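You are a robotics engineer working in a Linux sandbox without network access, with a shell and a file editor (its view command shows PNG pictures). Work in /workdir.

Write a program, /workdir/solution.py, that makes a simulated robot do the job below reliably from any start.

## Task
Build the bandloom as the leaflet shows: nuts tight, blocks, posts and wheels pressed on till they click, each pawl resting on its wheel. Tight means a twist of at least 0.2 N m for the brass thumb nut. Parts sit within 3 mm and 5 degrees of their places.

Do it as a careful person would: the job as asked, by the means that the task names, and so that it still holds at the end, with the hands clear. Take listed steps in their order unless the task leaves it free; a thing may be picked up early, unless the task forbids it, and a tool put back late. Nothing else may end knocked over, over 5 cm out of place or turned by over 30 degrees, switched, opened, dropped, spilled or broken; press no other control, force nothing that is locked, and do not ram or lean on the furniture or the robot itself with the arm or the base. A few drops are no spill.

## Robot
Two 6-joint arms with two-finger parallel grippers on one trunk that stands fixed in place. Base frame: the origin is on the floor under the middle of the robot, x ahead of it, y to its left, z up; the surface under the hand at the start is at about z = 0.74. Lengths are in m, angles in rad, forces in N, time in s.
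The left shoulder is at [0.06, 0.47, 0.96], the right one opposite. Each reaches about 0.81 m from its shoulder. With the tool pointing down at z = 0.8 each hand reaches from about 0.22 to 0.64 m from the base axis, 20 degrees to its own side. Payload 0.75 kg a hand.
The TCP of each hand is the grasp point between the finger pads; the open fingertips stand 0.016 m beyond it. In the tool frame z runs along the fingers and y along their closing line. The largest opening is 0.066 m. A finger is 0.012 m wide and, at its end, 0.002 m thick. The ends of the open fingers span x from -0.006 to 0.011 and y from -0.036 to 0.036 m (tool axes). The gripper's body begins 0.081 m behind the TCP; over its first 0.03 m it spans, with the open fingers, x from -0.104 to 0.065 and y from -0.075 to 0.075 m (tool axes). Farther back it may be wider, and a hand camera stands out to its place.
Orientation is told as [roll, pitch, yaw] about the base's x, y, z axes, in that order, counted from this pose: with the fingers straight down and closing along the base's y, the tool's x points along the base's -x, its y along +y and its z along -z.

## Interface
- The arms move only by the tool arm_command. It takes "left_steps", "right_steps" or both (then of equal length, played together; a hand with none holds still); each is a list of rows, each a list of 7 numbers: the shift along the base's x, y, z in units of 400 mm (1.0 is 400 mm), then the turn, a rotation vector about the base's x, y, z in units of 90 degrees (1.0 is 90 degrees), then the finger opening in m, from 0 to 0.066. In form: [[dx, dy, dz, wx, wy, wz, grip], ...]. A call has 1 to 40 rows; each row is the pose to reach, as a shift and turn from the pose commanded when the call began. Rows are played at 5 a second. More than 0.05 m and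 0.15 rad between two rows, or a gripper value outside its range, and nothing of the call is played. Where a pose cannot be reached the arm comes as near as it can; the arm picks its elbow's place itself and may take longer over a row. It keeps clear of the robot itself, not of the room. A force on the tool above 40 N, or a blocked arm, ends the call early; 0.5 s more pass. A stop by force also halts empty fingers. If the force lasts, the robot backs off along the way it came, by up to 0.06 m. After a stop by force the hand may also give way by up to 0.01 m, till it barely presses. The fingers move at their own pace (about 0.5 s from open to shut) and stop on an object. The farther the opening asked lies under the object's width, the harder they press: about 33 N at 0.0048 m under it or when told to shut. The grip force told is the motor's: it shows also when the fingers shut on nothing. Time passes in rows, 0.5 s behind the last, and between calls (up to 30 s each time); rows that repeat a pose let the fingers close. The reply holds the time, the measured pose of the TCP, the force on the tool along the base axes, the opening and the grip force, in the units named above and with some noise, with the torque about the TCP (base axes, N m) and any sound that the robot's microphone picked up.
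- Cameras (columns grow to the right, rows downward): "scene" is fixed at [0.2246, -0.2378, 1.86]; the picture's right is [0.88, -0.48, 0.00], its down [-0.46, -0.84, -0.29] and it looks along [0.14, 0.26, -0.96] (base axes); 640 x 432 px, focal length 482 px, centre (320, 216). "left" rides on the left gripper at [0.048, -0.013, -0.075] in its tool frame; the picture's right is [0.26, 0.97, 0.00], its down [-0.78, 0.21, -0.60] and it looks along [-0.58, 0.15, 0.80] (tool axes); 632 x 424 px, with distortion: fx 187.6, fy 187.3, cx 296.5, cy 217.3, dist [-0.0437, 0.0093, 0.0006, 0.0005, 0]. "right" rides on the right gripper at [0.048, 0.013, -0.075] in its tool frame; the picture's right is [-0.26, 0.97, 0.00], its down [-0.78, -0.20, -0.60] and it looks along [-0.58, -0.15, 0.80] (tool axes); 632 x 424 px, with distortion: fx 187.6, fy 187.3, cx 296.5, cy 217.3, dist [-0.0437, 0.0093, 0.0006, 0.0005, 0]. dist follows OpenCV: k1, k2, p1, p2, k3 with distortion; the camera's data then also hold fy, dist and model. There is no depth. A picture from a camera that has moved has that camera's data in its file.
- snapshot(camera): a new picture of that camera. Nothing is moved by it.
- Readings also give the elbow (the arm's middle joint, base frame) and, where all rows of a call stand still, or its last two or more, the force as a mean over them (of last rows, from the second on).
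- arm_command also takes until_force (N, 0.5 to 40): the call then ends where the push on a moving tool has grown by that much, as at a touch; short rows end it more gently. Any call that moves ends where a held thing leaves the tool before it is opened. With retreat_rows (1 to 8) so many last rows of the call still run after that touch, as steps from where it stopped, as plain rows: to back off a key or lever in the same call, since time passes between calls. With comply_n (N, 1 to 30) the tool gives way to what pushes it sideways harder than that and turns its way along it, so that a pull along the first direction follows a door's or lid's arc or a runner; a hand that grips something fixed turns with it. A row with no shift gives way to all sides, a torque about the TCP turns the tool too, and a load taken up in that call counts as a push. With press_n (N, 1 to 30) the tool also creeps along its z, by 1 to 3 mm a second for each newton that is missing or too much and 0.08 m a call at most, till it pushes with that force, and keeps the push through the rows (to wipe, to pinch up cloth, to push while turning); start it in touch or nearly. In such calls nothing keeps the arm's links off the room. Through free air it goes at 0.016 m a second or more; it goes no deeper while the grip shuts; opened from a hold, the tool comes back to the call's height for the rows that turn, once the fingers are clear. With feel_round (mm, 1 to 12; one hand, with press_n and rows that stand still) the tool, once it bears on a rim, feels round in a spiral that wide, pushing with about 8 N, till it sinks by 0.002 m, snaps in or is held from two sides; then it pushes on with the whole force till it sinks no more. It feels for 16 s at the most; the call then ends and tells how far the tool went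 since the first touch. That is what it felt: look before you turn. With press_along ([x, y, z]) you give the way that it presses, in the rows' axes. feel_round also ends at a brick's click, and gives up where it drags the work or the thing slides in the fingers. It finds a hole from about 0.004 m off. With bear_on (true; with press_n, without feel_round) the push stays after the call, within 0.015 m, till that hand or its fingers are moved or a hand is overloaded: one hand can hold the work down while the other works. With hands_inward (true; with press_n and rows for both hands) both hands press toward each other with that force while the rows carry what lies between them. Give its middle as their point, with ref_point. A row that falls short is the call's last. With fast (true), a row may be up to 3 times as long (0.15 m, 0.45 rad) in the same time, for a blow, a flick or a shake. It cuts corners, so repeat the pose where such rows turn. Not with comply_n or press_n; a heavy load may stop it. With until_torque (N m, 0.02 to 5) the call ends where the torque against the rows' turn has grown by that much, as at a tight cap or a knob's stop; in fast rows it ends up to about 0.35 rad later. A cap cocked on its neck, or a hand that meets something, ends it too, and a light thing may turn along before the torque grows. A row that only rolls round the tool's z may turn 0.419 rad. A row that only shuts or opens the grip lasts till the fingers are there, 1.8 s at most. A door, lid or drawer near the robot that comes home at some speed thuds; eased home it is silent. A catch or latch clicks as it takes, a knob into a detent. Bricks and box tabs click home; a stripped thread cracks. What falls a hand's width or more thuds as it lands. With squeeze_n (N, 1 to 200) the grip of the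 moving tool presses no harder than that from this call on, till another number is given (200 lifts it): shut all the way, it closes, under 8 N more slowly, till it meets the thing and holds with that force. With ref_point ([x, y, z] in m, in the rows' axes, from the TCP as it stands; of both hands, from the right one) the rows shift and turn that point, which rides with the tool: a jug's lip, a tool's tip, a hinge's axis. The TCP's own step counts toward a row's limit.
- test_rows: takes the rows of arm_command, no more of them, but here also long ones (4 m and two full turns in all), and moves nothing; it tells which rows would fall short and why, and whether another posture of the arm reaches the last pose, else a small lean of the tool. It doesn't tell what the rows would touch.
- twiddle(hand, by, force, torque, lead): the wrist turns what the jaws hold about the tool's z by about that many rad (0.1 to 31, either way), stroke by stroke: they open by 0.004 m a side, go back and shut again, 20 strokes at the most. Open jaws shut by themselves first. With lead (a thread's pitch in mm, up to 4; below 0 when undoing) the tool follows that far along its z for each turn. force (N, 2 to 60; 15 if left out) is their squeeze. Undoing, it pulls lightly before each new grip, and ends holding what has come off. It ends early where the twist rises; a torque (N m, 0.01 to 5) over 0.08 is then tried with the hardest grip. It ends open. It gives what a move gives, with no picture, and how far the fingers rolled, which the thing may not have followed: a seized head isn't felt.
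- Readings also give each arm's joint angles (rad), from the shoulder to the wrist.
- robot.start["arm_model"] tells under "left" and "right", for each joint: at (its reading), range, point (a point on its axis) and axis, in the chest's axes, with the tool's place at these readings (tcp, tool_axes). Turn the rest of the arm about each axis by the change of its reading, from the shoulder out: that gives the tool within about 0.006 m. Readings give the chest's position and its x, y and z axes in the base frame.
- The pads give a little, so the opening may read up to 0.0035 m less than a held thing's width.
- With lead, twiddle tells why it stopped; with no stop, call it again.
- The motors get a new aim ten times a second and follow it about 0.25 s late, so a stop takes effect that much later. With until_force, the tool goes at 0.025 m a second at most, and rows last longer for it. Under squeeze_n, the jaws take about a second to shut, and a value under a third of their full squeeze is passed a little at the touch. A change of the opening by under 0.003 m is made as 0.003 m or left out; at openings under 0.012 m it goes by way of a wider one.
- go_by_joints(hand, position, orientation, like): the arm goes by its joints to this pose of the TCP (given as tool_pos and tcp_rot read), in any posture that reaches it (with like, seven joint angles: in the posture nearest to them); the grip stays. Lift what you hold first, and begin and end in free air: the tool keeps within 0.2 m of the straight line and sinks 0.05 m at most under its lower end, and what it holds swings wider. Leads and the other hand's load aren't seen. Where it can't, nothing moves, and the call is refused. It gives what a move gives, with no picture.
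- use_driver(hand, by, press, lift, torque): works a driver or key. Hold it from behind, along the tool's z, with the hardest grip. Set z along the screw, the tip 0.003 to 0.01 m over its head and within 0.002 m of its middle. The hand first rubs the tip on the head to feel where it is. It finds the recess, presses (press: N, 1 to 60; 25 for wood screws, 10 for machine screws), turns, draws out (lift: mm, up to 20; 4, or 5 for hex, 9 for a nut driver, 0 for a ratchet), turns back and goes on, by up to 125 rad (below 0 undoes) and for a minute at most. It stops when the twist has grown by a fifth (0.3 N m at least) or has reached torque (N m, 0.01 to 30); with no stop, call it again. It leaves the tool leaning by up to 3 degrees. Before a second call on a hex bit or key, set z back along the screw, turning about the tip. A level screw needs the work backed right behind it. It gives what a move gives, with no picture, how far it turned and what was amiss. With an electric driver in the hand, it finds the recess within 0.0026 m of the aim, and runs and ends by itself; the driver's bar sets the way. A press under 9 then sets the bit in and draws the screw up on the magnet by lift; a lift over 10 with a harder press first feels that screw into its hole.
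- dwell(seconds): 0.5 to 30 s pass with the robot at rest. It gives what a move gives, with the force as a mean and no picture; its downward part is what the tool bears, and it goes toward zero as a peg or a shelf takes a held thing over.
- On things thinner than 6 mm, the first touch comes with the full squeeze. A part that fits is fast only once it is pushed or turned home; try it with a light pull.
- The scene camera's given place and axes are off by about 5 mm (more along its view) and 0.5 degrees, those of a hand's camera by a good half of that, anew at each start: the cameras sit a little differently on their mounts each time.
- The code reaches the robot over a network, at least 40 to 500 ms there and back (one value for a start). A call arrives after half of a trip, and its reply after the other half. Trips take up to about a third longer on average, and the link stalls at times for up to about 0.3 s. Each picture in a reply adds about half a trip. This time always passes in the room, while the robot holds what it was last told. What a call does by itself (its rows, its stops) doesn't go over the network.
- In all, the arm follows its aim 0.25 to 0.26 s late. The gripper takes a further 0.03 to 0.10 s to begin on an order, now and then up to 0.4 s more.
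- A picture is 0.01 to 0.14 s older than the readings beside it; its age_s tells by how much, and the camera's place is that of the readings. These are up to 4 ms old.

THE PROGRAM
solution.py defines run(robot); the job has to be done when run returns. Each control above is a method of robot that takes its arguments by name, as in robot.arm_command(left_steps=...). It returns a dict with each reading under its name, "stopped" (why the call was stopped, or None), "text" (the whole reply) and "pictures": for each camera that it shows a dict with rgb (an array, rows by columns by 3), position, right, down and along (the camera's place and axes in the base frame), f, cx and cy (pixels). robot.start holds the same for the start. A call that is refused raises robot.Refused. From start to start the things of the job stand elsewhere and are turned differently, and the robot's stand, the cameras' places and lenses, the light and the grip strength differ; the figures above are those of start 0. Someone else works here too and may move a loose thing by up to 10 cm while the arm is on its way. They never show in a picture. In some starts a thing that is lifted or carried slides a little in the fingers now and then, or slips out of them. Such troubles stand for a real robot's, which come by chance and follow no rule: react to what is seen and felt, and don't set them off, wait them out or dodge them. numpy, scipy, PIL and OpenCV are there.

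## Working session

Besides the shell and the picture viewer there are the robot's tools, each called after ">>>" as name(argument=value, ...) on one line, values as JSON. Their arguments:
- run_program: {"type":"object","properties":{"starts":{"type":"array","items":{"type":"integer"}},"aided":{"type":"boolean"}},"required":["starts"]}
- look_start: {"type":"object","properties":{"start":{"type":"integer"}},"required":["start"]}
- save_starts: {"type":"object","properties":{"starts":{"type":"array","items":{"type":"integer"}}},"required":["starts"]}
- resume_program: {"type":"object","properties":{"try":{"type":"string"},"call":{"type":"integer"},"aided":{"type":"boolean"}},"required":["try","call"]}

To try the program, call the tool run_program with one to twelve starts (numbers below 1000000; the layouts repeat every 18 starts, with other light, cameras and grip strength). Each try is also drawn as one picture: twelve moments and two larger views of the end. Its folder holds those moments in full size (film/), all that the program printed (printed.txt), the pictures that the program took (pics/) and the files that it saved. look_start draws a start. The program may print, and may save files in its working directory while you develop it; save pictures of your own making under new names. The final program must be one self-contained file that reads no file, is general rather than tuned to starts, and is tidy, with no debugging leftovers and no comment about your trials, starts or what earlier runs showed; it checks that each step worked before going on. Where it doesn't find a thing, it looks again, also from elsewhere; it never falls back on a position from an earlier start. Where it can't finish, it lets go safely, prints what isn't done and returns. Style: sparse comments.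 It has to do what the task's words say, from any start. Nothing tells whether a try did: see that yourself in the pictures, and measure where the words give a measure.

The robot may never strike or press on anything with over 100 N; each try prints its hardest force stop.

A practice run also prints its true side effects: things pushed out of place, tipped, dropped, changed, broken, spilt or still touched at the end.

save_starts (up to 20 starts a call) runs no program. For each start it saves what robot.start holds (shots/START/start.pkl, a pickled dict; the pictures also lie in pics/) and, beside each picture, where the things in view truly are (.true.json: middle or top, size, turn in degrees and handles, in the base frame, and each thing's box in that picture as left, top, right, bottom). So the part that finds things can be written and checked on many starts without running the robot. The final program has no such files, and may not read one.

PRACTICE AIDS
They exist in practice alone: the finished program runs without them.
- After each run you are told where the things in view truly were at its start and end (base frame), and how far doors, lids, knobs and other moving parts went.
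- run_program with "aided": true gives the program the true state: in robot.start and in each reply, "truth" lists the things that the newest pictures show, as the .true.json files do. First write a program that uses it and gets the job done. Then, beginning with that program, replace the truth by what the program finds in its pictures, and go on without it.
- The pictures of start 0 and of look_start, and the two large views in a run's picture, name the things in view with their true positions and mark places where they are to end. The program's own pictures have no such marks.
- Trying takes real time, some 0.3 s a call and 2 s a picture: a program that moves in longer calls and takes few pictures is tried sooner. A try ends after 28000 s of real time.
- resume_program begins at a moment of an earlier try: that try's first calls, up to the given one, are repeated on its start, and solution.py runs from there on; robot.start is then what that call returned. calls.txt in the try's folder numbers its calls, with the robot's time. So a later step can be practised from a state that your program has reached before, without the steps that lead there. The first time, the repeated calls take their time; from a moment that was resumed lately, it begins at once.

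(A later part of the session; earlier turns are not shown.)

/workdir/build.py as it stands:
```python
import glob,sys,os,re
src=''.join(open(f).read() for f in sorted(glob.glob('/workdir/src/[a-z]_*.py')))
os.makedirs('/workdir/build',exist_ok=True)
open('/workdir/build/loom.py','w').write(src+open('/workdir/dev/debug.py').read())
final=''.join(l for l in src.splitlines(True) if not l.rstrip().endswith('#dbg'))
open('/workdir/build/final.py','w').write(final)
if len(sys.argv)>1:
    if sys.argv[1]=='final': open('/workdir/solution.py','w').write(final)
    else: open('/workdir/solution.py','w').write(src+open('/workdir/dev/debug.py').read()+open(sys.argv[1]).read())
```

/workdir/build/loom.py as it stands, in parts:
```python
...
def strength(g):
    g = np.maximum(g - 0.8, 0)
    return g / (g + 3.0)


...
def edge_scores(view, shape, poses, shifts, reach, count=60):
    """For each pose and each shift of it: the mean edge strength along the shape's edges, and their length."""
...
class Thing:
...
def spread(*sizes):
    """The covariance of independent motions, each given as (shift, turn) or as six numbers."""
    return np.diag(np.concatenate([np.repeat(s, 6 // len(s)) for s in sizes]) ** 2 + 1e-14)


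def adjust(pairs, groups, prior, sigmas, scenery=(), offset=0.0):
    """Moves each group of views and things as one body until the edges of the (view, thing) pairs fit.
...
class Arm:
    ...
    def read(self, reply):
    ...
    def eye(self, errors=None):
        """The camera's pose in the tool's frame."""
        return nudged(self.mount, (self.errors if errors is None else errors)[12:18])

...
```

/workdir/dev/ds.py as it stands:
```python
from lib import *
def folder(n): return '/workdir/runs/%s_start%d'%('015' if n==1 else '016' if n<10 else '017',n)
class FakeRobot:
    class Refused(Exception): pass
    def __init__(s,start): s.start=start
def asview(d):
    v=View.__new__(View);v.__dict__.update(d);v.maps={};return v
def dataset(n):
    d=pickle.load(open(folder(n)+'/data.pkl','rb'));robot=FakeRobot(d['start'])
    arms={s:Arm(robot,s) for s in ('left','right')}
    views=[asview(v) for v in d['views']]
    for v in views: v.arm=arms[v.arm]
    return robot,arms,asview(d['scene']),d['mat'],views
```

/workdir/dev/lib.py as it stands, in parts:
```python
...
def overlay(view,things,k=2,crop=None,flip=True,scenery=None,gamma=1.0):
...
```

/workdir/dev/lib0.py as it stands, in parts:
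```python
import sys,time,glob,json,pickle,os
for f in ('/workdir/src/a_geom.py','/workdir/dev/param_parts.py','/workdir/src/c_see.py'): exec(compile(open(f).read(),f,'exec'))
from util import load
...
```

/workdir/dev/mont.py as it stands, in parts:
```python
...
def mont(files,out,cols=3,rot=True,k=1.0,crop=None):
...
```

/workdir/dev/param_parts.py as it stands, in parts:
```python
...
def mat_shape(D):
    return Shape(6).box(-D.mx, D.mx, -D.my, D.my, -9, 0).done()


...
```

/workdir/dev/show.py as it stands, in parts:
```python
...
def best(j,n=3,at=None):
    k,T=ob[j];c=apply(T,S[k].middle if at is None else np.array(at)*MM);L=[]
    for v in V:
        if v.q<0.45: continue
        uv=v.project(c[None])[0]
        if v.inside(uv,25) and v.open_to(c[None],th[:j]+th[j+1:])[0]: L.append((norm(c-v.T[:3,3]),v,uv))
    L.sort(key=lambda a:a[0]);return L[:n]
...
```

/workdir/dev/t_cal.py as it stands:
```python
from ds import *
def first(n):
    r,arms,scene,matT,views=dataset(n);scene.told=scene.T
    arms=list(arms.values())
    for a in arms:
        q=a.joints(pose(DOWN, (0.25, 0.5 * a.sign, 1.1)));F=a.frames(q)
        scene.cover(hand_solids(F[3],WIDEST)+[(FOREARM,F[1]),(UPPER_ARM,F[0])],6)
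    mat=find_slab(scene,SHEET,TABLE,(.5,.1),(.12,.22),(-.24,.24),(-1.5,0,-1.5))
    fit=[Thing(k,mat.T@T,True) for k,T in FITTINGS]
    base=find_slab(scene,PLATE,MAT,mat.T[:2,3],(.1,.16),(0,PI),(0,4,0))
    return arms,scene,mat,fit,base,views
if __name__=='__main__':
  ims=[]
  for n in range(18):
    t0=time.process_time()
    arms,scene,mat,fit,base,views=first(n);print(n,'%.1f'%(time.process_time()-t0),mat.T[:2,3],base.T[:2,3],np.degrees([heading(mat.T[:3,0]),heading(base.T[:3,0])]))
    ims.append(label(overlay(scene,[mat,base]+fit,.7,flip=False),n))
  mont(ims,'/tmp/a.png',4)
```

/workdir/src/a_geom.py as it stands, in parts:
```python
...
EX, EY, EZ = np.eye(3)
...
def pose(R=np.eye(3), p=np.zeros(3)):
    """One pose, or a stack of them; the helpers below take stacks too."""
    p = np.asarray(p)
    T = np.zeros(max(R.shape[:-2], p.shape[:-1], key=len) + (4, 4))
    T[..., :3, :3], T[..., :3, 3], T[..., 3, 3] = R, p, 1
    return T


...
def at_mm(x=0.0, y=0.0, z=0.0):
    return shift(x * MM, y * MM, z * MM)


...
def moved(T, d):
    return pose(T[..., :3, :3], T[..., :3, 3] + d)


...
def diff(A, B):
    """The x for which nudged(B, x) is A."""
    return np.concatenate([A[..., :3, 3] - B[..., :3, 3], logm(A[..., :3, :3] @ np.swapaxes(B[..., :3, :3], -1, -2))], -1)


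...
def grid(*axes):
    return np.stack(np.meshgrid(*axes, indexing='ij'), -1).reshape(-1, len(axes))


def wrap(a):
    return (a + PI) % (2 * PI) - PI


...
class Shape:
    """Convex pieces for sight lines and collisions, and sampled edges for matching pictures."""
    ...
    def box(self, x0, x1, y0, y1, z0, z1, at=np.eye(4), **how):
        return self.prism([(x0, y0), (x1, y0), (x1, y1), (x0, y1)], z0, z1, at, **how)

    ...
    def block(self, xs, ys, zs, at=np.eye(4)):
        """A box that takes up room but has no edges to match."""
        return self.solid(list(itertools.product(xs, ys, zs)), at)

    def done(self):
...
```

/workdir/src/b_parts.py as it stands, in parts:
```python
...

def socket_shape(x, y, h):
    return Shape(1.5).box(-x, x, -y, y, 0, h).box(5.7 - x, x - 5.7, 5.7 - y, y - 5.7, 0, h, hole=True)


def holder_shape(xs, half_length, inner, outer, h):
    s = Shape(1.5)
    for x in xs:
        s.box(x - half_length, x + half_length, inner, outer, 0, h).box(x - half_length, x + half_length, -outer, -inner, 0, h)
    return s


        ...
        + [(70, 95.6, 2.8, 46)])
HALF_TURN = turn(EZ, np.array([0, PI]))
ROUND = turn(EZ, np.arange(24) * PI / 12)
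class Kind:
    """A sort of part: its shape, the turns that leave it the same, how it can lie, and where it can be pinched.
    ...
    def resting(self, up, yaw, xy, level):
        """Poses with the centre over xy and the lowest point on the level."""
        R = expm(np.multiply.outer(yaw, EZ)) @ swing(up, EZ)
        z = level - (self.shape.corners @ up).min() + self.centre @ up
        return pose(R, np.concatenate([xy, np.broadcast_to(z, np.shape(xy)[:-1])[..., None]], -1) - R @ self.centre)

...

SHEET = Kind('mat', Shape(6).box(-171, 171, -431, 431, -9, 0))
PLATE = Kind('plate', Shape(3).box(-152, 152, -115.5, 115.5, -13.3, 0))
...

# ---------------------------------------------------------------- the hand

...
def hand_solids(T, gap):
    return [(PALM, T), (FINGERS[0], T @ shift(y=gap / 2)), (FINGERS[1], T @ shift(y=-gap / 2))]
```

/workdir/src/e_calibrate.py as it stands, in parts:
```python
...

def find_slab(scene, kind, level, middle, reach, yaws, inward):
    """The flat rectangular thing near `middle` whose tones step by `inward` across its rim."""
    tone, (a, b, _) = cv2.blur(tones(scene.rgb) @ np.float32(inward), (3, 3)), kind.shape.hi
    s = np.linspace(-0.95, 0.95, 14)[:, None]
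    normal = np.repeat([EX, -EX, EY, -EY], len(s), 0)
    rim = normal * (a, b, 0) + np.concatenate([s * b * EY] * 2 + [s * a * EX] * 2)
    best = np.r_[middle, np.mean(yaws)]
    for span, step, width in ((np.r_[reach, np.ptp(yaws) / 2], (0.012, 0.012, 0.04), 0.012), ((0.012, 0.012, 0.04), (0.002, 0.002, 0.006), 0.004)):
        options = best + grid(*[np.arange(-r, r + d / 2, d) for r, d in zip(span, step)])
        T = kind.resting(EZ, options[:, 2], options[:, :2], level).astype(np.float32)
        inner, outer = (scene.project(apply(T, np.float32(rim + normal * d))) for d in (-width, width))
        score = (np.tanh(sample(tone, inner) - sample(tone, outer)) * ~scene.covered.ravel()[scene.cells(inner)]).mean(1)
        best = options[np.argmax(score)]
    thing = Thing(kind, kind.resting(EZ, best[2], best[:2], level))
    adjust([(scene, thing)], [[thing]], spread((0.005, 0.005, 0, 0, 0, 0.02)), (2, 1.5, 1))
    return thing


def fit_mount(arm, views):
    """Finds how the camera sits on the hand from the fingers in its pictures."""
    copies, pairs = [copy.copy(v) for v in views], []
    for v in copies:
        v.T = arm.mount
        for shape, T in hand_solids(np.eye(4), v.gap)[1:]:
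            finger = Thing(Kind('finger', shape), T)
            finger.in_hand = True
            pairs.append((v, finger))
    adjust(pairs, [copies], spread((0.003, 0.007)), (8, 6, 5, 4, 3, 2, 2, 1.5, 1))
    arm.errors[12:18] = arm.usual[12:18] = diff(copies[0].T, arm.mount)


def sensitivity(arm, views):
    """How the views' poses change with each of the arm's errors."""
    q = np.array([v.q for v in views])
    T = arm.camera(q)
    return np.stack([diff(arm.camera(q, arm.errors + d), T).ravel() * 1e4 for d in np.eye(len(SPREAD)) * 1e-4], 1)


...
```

View /tmp/b.png

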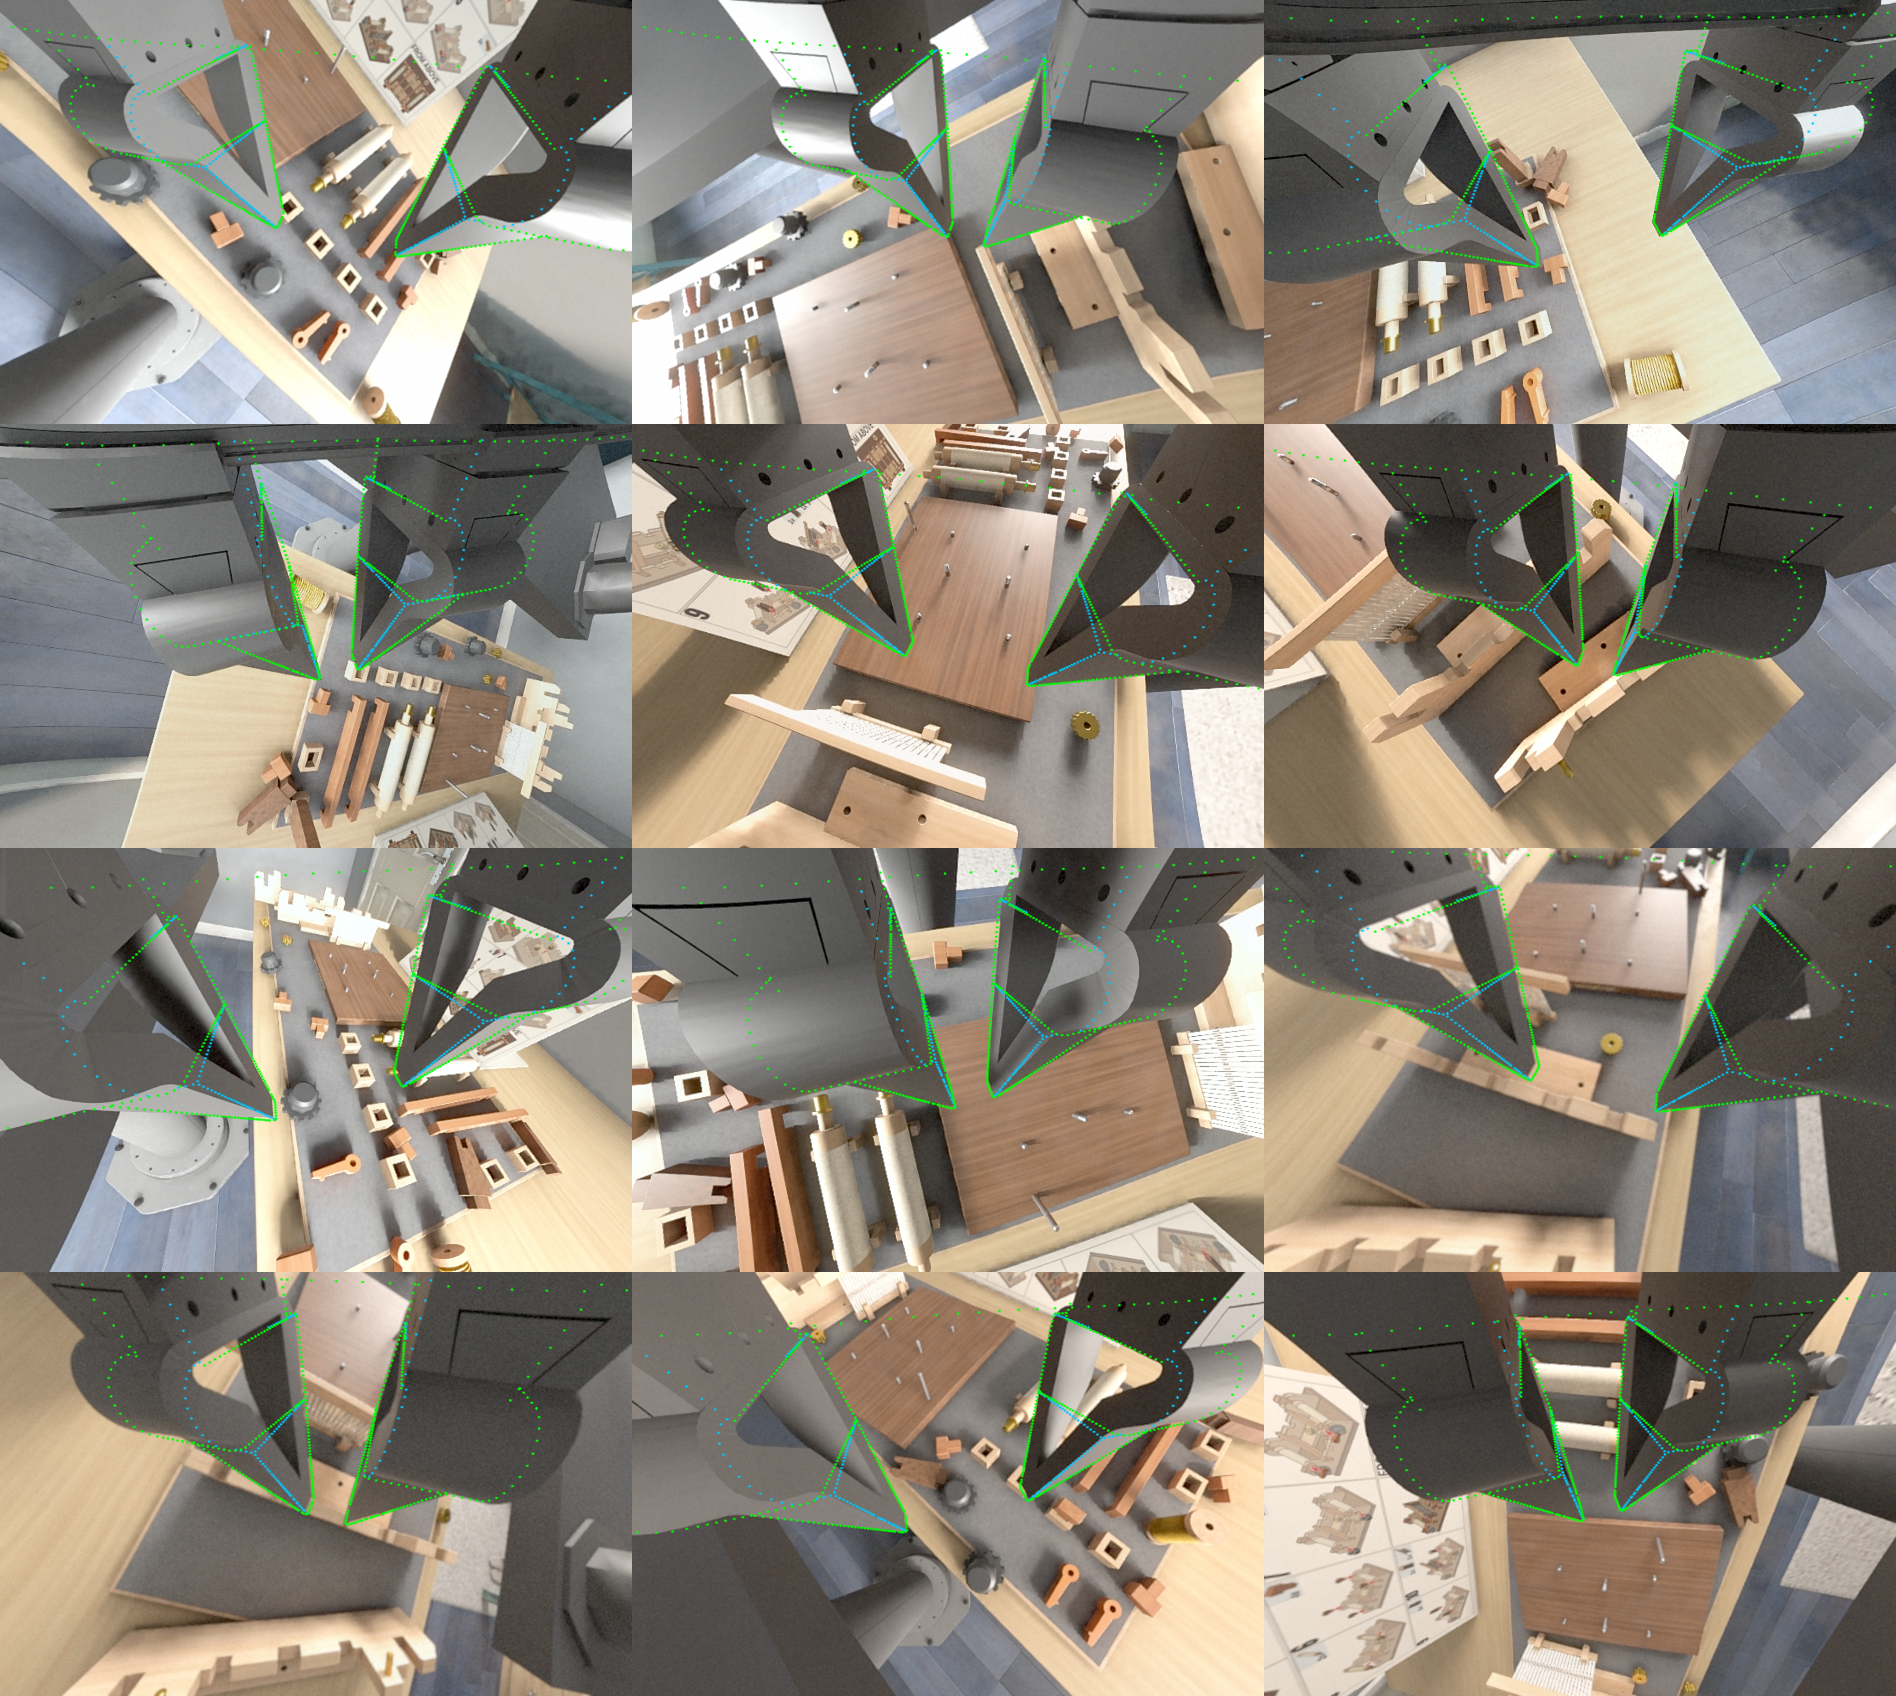

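View /tmp/a.png

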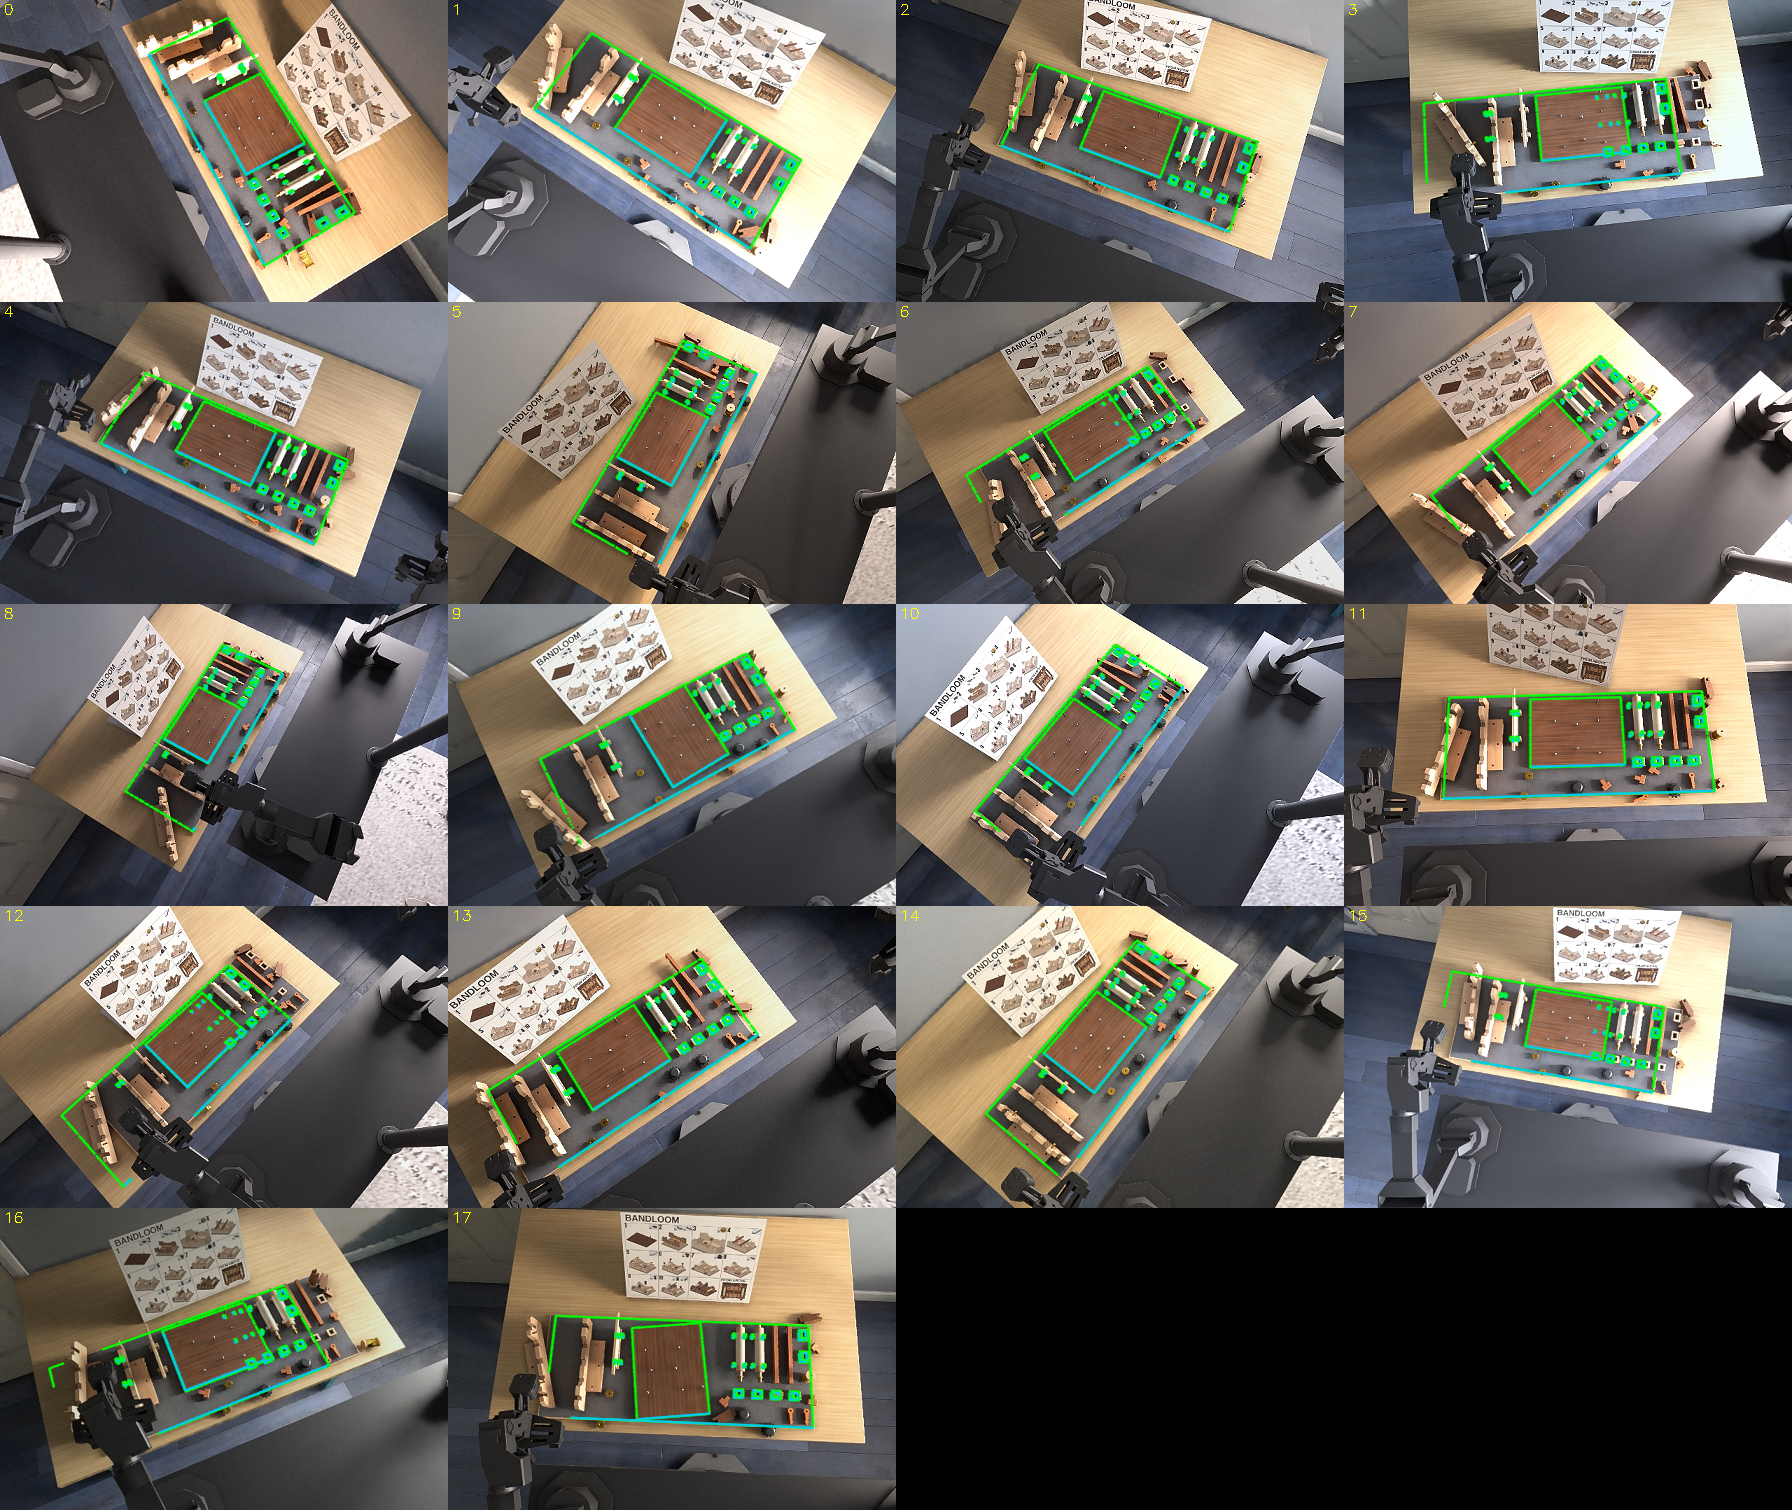

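```bash
cd /workdir && python - <<'EOF'
p='/workdir/src/b_parts.py';s=open(p).read()
s=s.replace('''def socket_shape(x, y, h):
    return Shape(1.5).box(-x, x, -y, y, 0, h).box(5.7 - x, x - 5.7, 5.7 - y, y - 5.7, 0, h, hole=True)
''','''def mat_shape():
    s = Shape(3).box(-171, 171, -431, 431, -9, 0)
    for x, y, a, b, h in SOCKETS:
        s.box(-a, a, -b, b, 0, h, at_mm(x, y), solid=False).box(5.7 - a, a - 5.7, 5.7 - b, b - 5.7, 0, h, at_mm(x, y), hole=True)
    return s
''')
s=s.replace('''HALF_TURN = turn''','''SOCKETS = [(-72.5, -191.7 - 60 * i, 13, 13.6, 17.7) for i in range(4)] + [(x, -408, 16.8, 12.9, 12.8) for x in (58.9, 133.7)]
HALF_TURN = turn''')
a=s.index("SHEET = Kind");b=s.index("# ---------------------------------------------------------------- the hand")
s=s[:a]+'''SHEET = Kind('mat', mat_shape())
PLATE = Kind('plate', Shape(3).box(-152, 152, -115.5, 115.5, -13.3, 0))
CRADLE, STAND = Kind('cradle', holder_shape((-50, 50), 5, 15, 21, 22)), Kind('stand', holder_shape((-45, 45), 5, 4.5, 12, 20))
FITTINGS = ([(Kind('socket', holder_shape((0,), a, b - 5.7, b, h).block((-a, 5.7 - a), (-b, b), (0, h)).block((a - 5.7, a), (-b, b), (0, h))),
              at_mm(x, y)) for x, y, a, b, h in SOCKETS] + [(CRADLE, at_mm(71, y)) for y in (-193.7, -255.7)] + [(STAND, at_mm(60.7, 205.7))])


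'''+s[b:]
open(p,'w').write(s)
p='/workdir/src/e_calibrate.py';s=open(p).read()
s=s.replace('''    thing = Thing(kind, kind.resting(EZ, best[2], best[:2], level))
''','''    poses = kind.resting(EZ, best[2], best[:2], level) @ pose(p=grid([0], np.arange(-slide, slide + 0.005, 0.01), [0]))
    shifts = grid(*[np.arange(-0.004, 0.0041, 0.002)] * 2, [0])
    i, j = best_of(edge_scores(scene, kind.shape, poses, shifts, 1, 400)[0])
    thing = Thing(kind, moved(poses[i], shifts[j]))
''').replace("reach, yaws, inward):","reach, yaws, inward, slide=0.0):")
a=s.index("def fit_mount");b=s.index("def sensitivity")
s=s[:a]+'''def fit_mount(arm, views):
    """Finds how the camera sits on the hand from the fingers in its pictures."""
    copies, pairs, score = [copy.copy(v) for v in views], [], 0
    places, shifts = grid(*[np.arange(-0.009, 0.01, 0.003)] * 3), grid(*[(-0.001, 0, 0.001)] * 3)
    for v in copies:
        v.T, v.covered, v.maps = arm.mount, np.zeros_like(v.covered), {}
        for shape, T in hand_solids(np.eye(4), v.gap)[1:]:
            pairs.append((v, Thing(FINGER[shape], T)))
            score += edge_scores(v, shape, moved(T, places), shifts, 3)[0]
    i, j = best_of(score)
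    for v in copies:
        v.T = moved(arm.mount, -places[i] - shifts[j])
    adjust(pairs, [copies], spread((0.003, 0.006)), (5, 4, 3, 3, 2, 2, 1.5, 1.5, 1))
    arm.errors[12:18] = arm.usual[12:18] = diff(copies[0].T, arm.mount)


'''+s[b:]
s=s.replace("FINGER[shape]","Kind('finger', shape)")
open(p,'w').write(s)
p='/workdir/src/a_geom.py';s=open(p).read()
s=s.replace('''def wrap(a):''','''def best_of(scores):
    return np.unravel_index(np.argmax(scores), np.shape(scores))


def wrap(a):''')
open(p,'w').write(s)
EOF
python build.py; cd dev; sed -i 's/(-1.5,0,-1.5))/(-1.5,0,-1.5),.18)/' t_cal.py; python t_cal.py | awk '{printf "%s | ", $0} END {print ""}'
cat > t_mount.py <<'EOF'
from ds import *
ims=[]
for n in range(18):
  r,arms,scene,matT,views=dataset(n);t0=time.process_time()
  for a in arms.values():
    own=[v for v in views if v.arm is a]
    fit_mount(a,own[:4]);e=a.errors[12:18]*1e3;fit_mount(a,own[4:8]);print(n,e.round(1),(a.errors[12:18]*1e3-e).round(1),end=' | ')
    if n in (16,0,17):
      for v in own[:2]:
        v.T=a.eye();fs=[Thing(Kind('f',s),T) for s,T in hand_solids(np.eye(4),v.gap)[1:]+[(Shape().box(-25,28,-75,75,-100,-70).done(),np.eye(4))]]
        for f in fs: f.in_hand=True
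        ims.append(overlay(v,fs,1,gamma=.6))
  print('%.1f'%(time.process_time()-t0))
mont(ims,'/tmp/b.png',3)
EOF
python t_mount.py
```

```text
0 0.7 [0.4951 0.0986] [0.5304 0.1033] [-0.0746 89.6686] | 1 0.5 [0.4854 0.1883] [0.521 0.197] [-0.1228 89.656 ] | 2 0.5 [0.5381 0.1413] [0.5738 0.1516] [-0.1125 89.6841] | 3 0.4 [0.4899 0.1843] [0.5258 0.1916] [-0.0162 89.691 ] | 4 0.6 [0.4971 0.1487] [0.5335 0.158 ] [-0.222  89.5673] | 5 0.4 [0.496 0.071] [0.5306 0.082 ] [ 0.5179 90.4437] | 6 0.4 [0.4933 0.1992] [0.5296 0.2082] [-0.0371 89.9448] | 7 0.5 [0.4954 0.2036] [0.5312 0.2093] [-0.171  89.5916] | 8 0.5 [0.4894 0.1897] [0.5256 0.1955] [ 0.0981 89.7984] | 9 0.5 [0.4891 0.1453] [0.5005 0.0996] [0.1188 2.7321] | 10 0.5 [0.5001 0.1917] [0.5355 0.1992] [ 0.0588 89.9993] | 11 0.5 [0.4997 0.0865] [0.5354 0.0964] [ 0.2246 90.0237] | 12 0.4 [0.4874 0.1901] [0.5233 0.1973] [ 0.2168 90.1528] | 13 0.6 [0.5078 0.2027] [0.5439 0.2098] [ 0.2576 89.939 ] | 14 0.5 [0.4853 0.1116] [0.5207 0.1103] [ 0.0155 89.9328] | 15 0.5 [0.4815 0.1973] [0.5168 0.2038] [ 0.5353 90.4159] | 16 0.5 [0.4918 0.1742] [0.5292 0.1824] [ 0.0786 89.7796] | 17 0.5 [0.4918 0.1843] [0.4876 0.2226] [0.4315 7.0443] | 
0 [-1.5 -0.3  2.5  2.  -0.   3.9] [ 0.   0.1  0.   1.4 -0.1 -0.7] | 0 [ -5.8   1.    3.3   1.3 -12.8  -0.6] [ 0.3  0.2  0.5  1.2 -7.3  3.3] | 2.7
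1 [-1.8  0.8 -1.6 -0.4 -9.7 -1.3] [-0.2  0.4 -0.1  0.4  4.   3.9] | 1 [ 1.7  1.2 -0.2  1.9 -9.2 -5.9] [ 0.6  0.7 -3.1 -0.   3.7  5.1] | 2.7
2 [ 0.7  2.4 -1.5 -2.3 -7.1  0.3] [-0.   0.4 -1.2 -0.3  5.8  5.3] | 2 [-3.7 -3.6  3.2  2.  -0.6 -8.2] [-0.1  0.2  0.1  1.1  0.6  1.8] | 2.6
3 [ -3.6   1.1   4.1   0.  -12.1  -2.1] [ 0.1 -0.2  0.3 -1.2 -2.8 -2.4] | 3 [  5.   -0.8  -7.8   0.3 -11.6   3.2] [-0.4  0.1  0.2 -0.3  4.   1.7] | 2.7
4 [  2.9   1.   -2.8  -0.5 -10.4  -3. ] [ 0.1 -0.5  0.2 -0.  -1.8 -4.8] | 4 [  5.8  -1.4  -7.   -3.6 -17.1  -2.9] [-1.2  0.4 -0.2  2.2 11.4  1.7] | 2.7
5 [-0.7 -0.4  3.7 -2.2 -8.5  2.3] [-0.   0.1 -0.2  1.8  1.9  0.5] | 5 [ -3.1  -1.4   5.7   3.5 -10.7  -1.2] [ 0.5  0.7 -3.2 -2.9  2.5  8.1] | 2.7
6 [-2.8  2.2  3.1  0.6 -5.8 -2. ] [ 0.1  0.1  0.   1.9 -1.5  0.5] | 6 [ -0.5   0.1  -4.7   0.5 -24.4   4.5] [-0.8 -0.2 -0.7 -2.3 13.5 -1.2] | 2.7
7 [ -0.1  -1.2  -1.9   2.7 -14.5  -3.3] [ 0.1 -0.3 -0.  -1.2  0.5 -1.9] | 7 [  3.1  -0.3  -3.   -7.  -12.1  -4.2] [-0.1  0.7 -0.3  1.9  1.9  6.1] | 2.6
8 [  2.9  -0.3  -1.9  -2.5 -16.5   0.3] [-0.6 -0.5 -0.3 -3.9  9.4 -2.6] | 8 [ -1.2  -3.   -2.5   1.2 -12.8  -8.7] [ 0.3  1.1 -1.5  4.8  3.1  9.7] | 2.7
9 [-2.4  0.7  3.8  3.2 -9.9 -4. ] [ 0.  -0.1 -0.1 -1.3  0.2  0.5] | 9 [  2.   -1.2  -1.8  -3.2 -18.3  -0.6] [-0.8  0.4 -0.6  1.4 11.4  3.1] | 2.5
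10 [ 0.6  0.2 -3.6  1.1 -9.8 -0.3] [-0.  -0.1 -0.2 -0.3  1.8 -2.1] | 10 [-0.   0.   2.6  0.6 -1.5 -2.1] [-0.1  0.  -0.1 -0.1  1.7 -0.2] | 2.5
11 [ 0.9 -0.1 -2.9 -6.4 -6.6 -3.4] [ 0.3  0.7 -0.1  4.8 -3.   5.6] | 11 [ -1.2   0.9   3.3  -3.4 -19.3   1.4] [-0.5 -0.1 -0.9  1.8 11.6 -3.9] | 2.5
12 [ -1.8  -1.6  -4.9  -1.  -12.2  -5.5] [-0.   0.  -0.1  0.4  1.5  0.9] | 12 [-0.5  2.7  3.8  0.9 -8.8  5.3] [-0.1 -0.2 -0.3  0.2  2.9 -2.9] | 2.5
13 [ 3.7 -0.7 -4.8  1.9 -4.7 -3.5] [-0.3 -0.7 -0.8 -1.9  7.  -6.8] | 13 [-1.2  1.8 -3.6  0.4 -4.  -2.2] [-0.2  0.6  0.   1.1  1.3  5.6] | 2.5
14 [  3.3  -0.7  -2.9   1.7 -12.5  -2.2] [ 0.4 -0.7 -1.5 -1.2 -0.8 -5.4] | 14 [  2.   -0.4  -2.9   0.  -10.7   6. ] [-1.1 -0.1  2.7  3.1  4.1 -0.3] | 2.5
15 [  1.4  -2.1  -2.9  -1.1 -10.8  -2.3] [-0.1 -0.  -0.2  0.8  2.3 -0.6] | 15 [ -2.7  -0.2   3.6   2.9 -11.8  -5.9] [ 0.   0.4  0.   3.4 -0.6  2.7] | 2.5
16 [  4.4  -0.1  -0.9   4.1 -17.7   6. ] [ 0.3 -0.2 -0.  -0.9 -1.4 -1.1] | 16 [ -2.8  -0.6  -7.    0.8 -13.2   4.5] [-0.3  0.  -0.2 -1.2  4.9  2. ] | 2.4
17 [ -1.6  -2.7   3.9   4.3 -11.4  -1.2] [-0.1 -0.4 -0.1 -3.4  1.7 -2.7] | 17 [-1.3 -1.7  2.2 -6.7 -1.6  1.1] [ 0.  -0.1  0.2 -1.6 -1.8 -0.5] | 2.4
```

View /tmp/b.png

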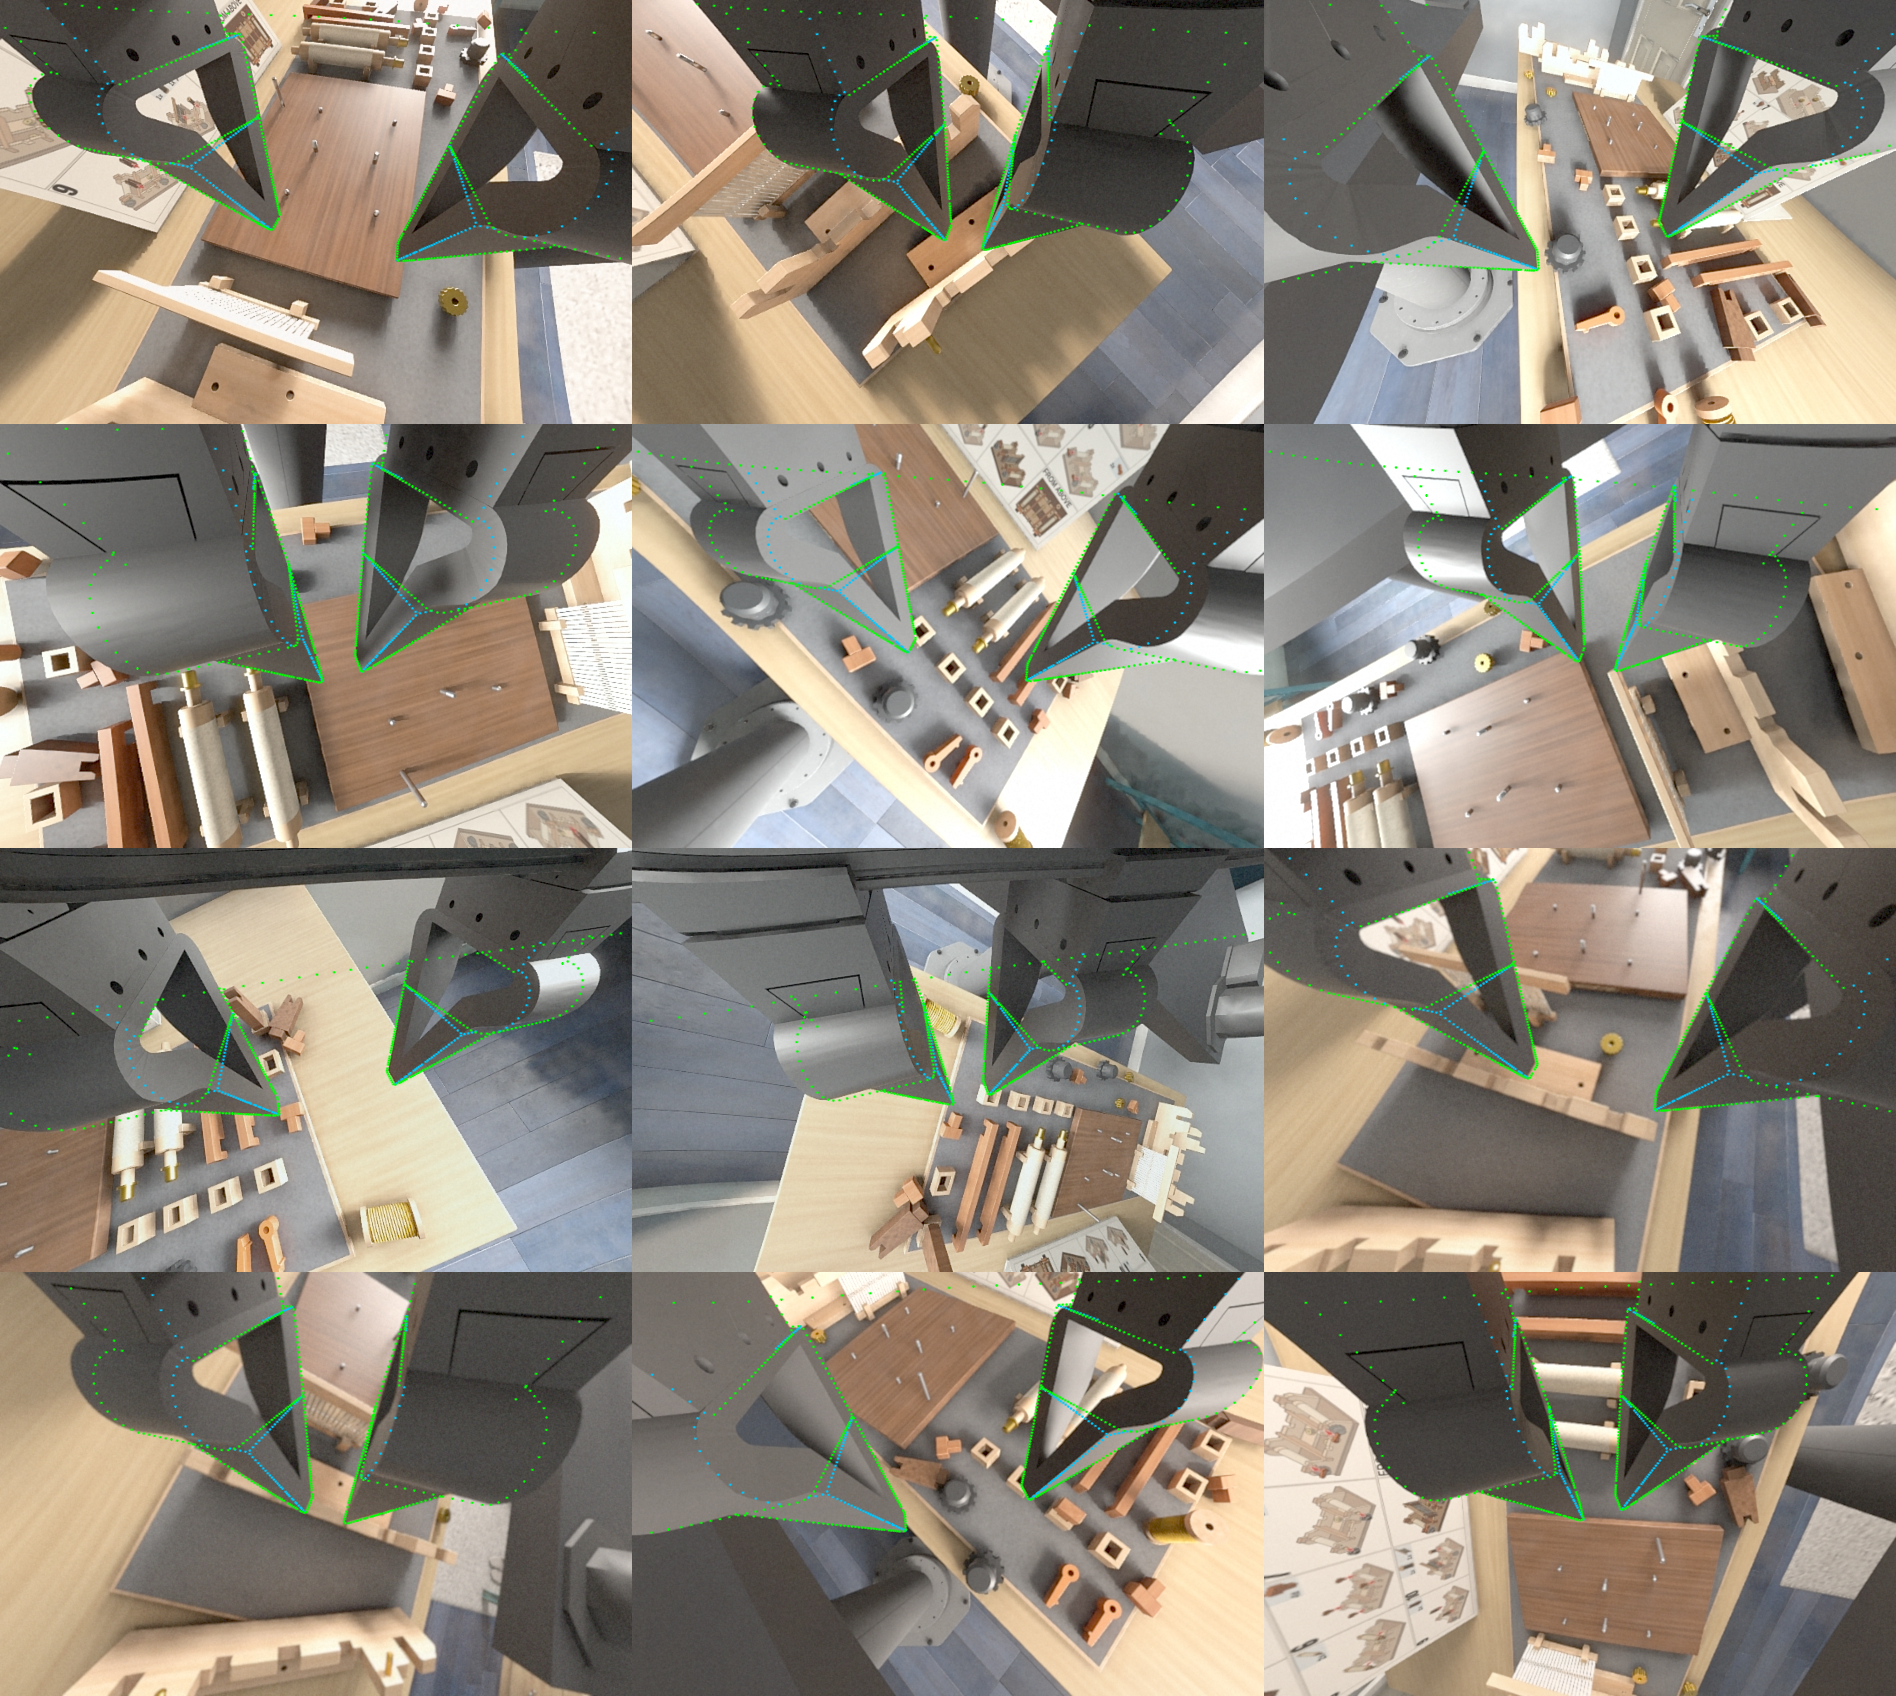

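```bash
cd /workdir/dev && cat fing2.py && python - <<'EOF'
from ds import *
ims=[]
for n in (0,7,16):
  r,arms,scene,matT,views=dataset(n)
  for a in arms.values():
    own=[v for v in views if v.arm is a and v.gap>.06]
    g=[]
    for v in own:
        t=cv2.GaussianBlur(np.sqrt(v.rgb.astype(np.float32)+12)*16,(0,0),.8);gx,gy=cv2.Sobel(t,-1,1,0,scale=1/8),cv2.Sobel(t,-1,0,1,scale=1/8)
        g.append(strength(.6*np.sqrt((gx*gx+gy*gy).mean(2))))
    m=np.percentile(g,35,axis=0);print([round(v.gap,4) for v in views if v.arm is a])
    ims.append(cv2.cvtColor((255-255*np.clip(m*2,0,1))[::-1,::-1].astype(np.uint8),cv2.COLOR_GRAY2BGR))
mont(ims,'/tmp/b.png',2,k=1.4)
EOF
```

```text
from hv import *
def convex(s,points):
    P=np.array(points,float)*MM;h=ConvexHull(P)
    for i,(face,N) in enumerate(zip(h.simplices,h.equations[:,:3])):
        for k,j in enumerate(h.neighbors[i]):
            M=h.equations[j,:3]
            if j>i and N@M<0.9999:
                a,b=P[np.delete(face,k)];s.edge(a,b,N,M,smooth=N@M>0.8)
    s.hulls.append(P);return s
def finger(D,sg):
    blade=[(D.xa,0,16),(D.xb,0,16),(D.xa,D.t,16),(D.xb,D.t,16),(D.x1,D.i1,D.z1),(D.x1,D.o1,D.z1),(D.x2,D.i2,D.z2),(D.x2,D.o1,D.z2)]
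    bulge=[(D.cx+D.r*np.cos(a),y,D.cz+D.r*np.sin(a)) for a in np.linspace(-1.3,1.2,8) for y in (D.i3-D.sl*np.sin(a),D.o3)]+[(D.x2-D.k,y,z) for y,z in((D.i3,D.z3),(D.o3,D.z3),(D.i2,D.z2),(D.o1,D.z2))]+[(D.x4,y,-58) for y in (D.i4,D.o3)]
    block=[(x,y,z) for x in (D.x5,D.x6) for y in (D.i4,D.o4) for z in (-58,-72)]
    s=Shape(1.5)
    for P in (blade,bulge,block): convex(s,np.array(P)*[1,sg,1])
    return s.done()
FD=dict(xa=7.3,xb=-2.2,t=1.5,x1=21,i1=4,o1=22,z1=-38,x2=-20,i2=4,z2=-40,cx=18,cz=-49,r=9.5,i3=6,o3=24,sl=1,k=5,z3=-52,x4=-23,i4=8,o4=24,x5=-20,x6=17)
fs=sorted(glob.glob('../runs/011_start0/pics/*left.png'))[1:];gaps=[66.1,44.8,28.1,12.2,0]
V=[View(load(f)) for f in fs]
for v,g in zip(V,gaps): v.T=CAL['left'][1]@shift(0,0,.0027);v.gap=g*MM
def things(d,g): return [(finger(Dims(d),s),shift(0,s*g/2,0)) for s in(1,-1)]
from scipy.optimize import least_squares
d=dict(FD);keys=list(d)
for it,sg in enumerate((8,8,6,6,4,4,3,2,2,1.5)):
    obs=[]
    for v in V[:4]:
        th=things(d,v.gap)
        for j,(s,T) in enumerate(th):
            e=Edges(v,s,T,[th[1-j]],5);P,uv,n=e.place(T);r,w,q=e.match(uv,n,sg);k=e.outline
            obs.append((v,j,T,e.P[k],e.slopes(P,uv,n)[k],r[k],w[k]))
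    base=things(d,0)
    def pts(dd,sgn):
        out=[];global convex;old=convex;convex=lambda s,P:out.append(np.array(P,float)*MM);od=Shape.done;Shape.done=lambda s:s
        finger(Dims(dd),sgn);convex=old;Shape.done=od;return np.concatenate(out)
    H=np.eye(len(keys))*.3;g=np.array([(FD[k]-d[k])*.05 for k in keys])
    for v,j,T,P,G,r,w in obs:
        sgn=1-2*j;X=pts(d,sgn);JX=np.stack([pts({**d,k:d[k]+1},sgn)-X for k in keys],-1)
        I,Jj=np.triu_indices(len(X),1);A,B=X[I],X[Jj];t=np.clip(((P[:,None]-A)*(B-A)).sum(2)/(((B-A)**2).sum(1)+1e-12),0,1);dist=np.linalg.norm(A+t[...,None]*(B-A)-P[:,None],axis=2);b=dist.argmin(1);t=t[np.arange(len(P)),b][:,None,None]
        J=np.einsum('ni,nik->nk',G,JX[I[b]]*(1-t)+JX[Jj[b]]*t);H+=(J.T*w)@J*.1;g+=J.T@(w*r)*.1
    for k,x in zip(keys,np.linalg.solve(H,g)*1.3): d[k]+=x
print({k:round(float(x),1) for k,x in d.items()})
for v in V: v.rgb=(255*(v.rgb/255.)**.6).astype(np.uint8)
HV=handviews('../runs/011_start0')
for v in HV: v.rgb=(255*(v.rgb/255.)**.6).astype(np.uint8)
mont([overlay(v,things(d,v.gap),1,flip=False) for v in V[::2]]+[overlay(v,things(d,v.gap),3,crop=(210,0,420,140),flip=False) for v in HV[4:7]],'../pics/m.png',3)
[0.0661, 0.0194, 0.0657, 0.0657, 0.0201, 0.0661, 0.0661, 0.0661, 0.0661]
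[0.0661, 0.0198, 0.0657, 0.0657, 0.0198, 0.0657, 0.0657, 0.0657, 0.0657, 0.0657, 0.0657, 0.0657, 0.0657]
[0.0659, 0.0198, 0.0655, 0.0655, 0.0194, 0.0659, 0.0659, 0.0659, 0.0659]
[0.0659, 0.0202, 0.0655, 0.0655, 0.0202, 0.0659, 0.0659, 0.0659, 0.0659, 0.0659, 0.0659, 0.0659, 0.0659]
[0.0659, 0.02, 0.0659, 0.0659, 0.02, 0.0659, 0.0659, 0.0659, 0.0659]
[0.0659, 0.02, 0.0659, 0.0659, 0.02, 0.0659, 0.0659, 0.0659, 0.0659, 0.0659, 0.0659, 0.0659, 0.0659]
```

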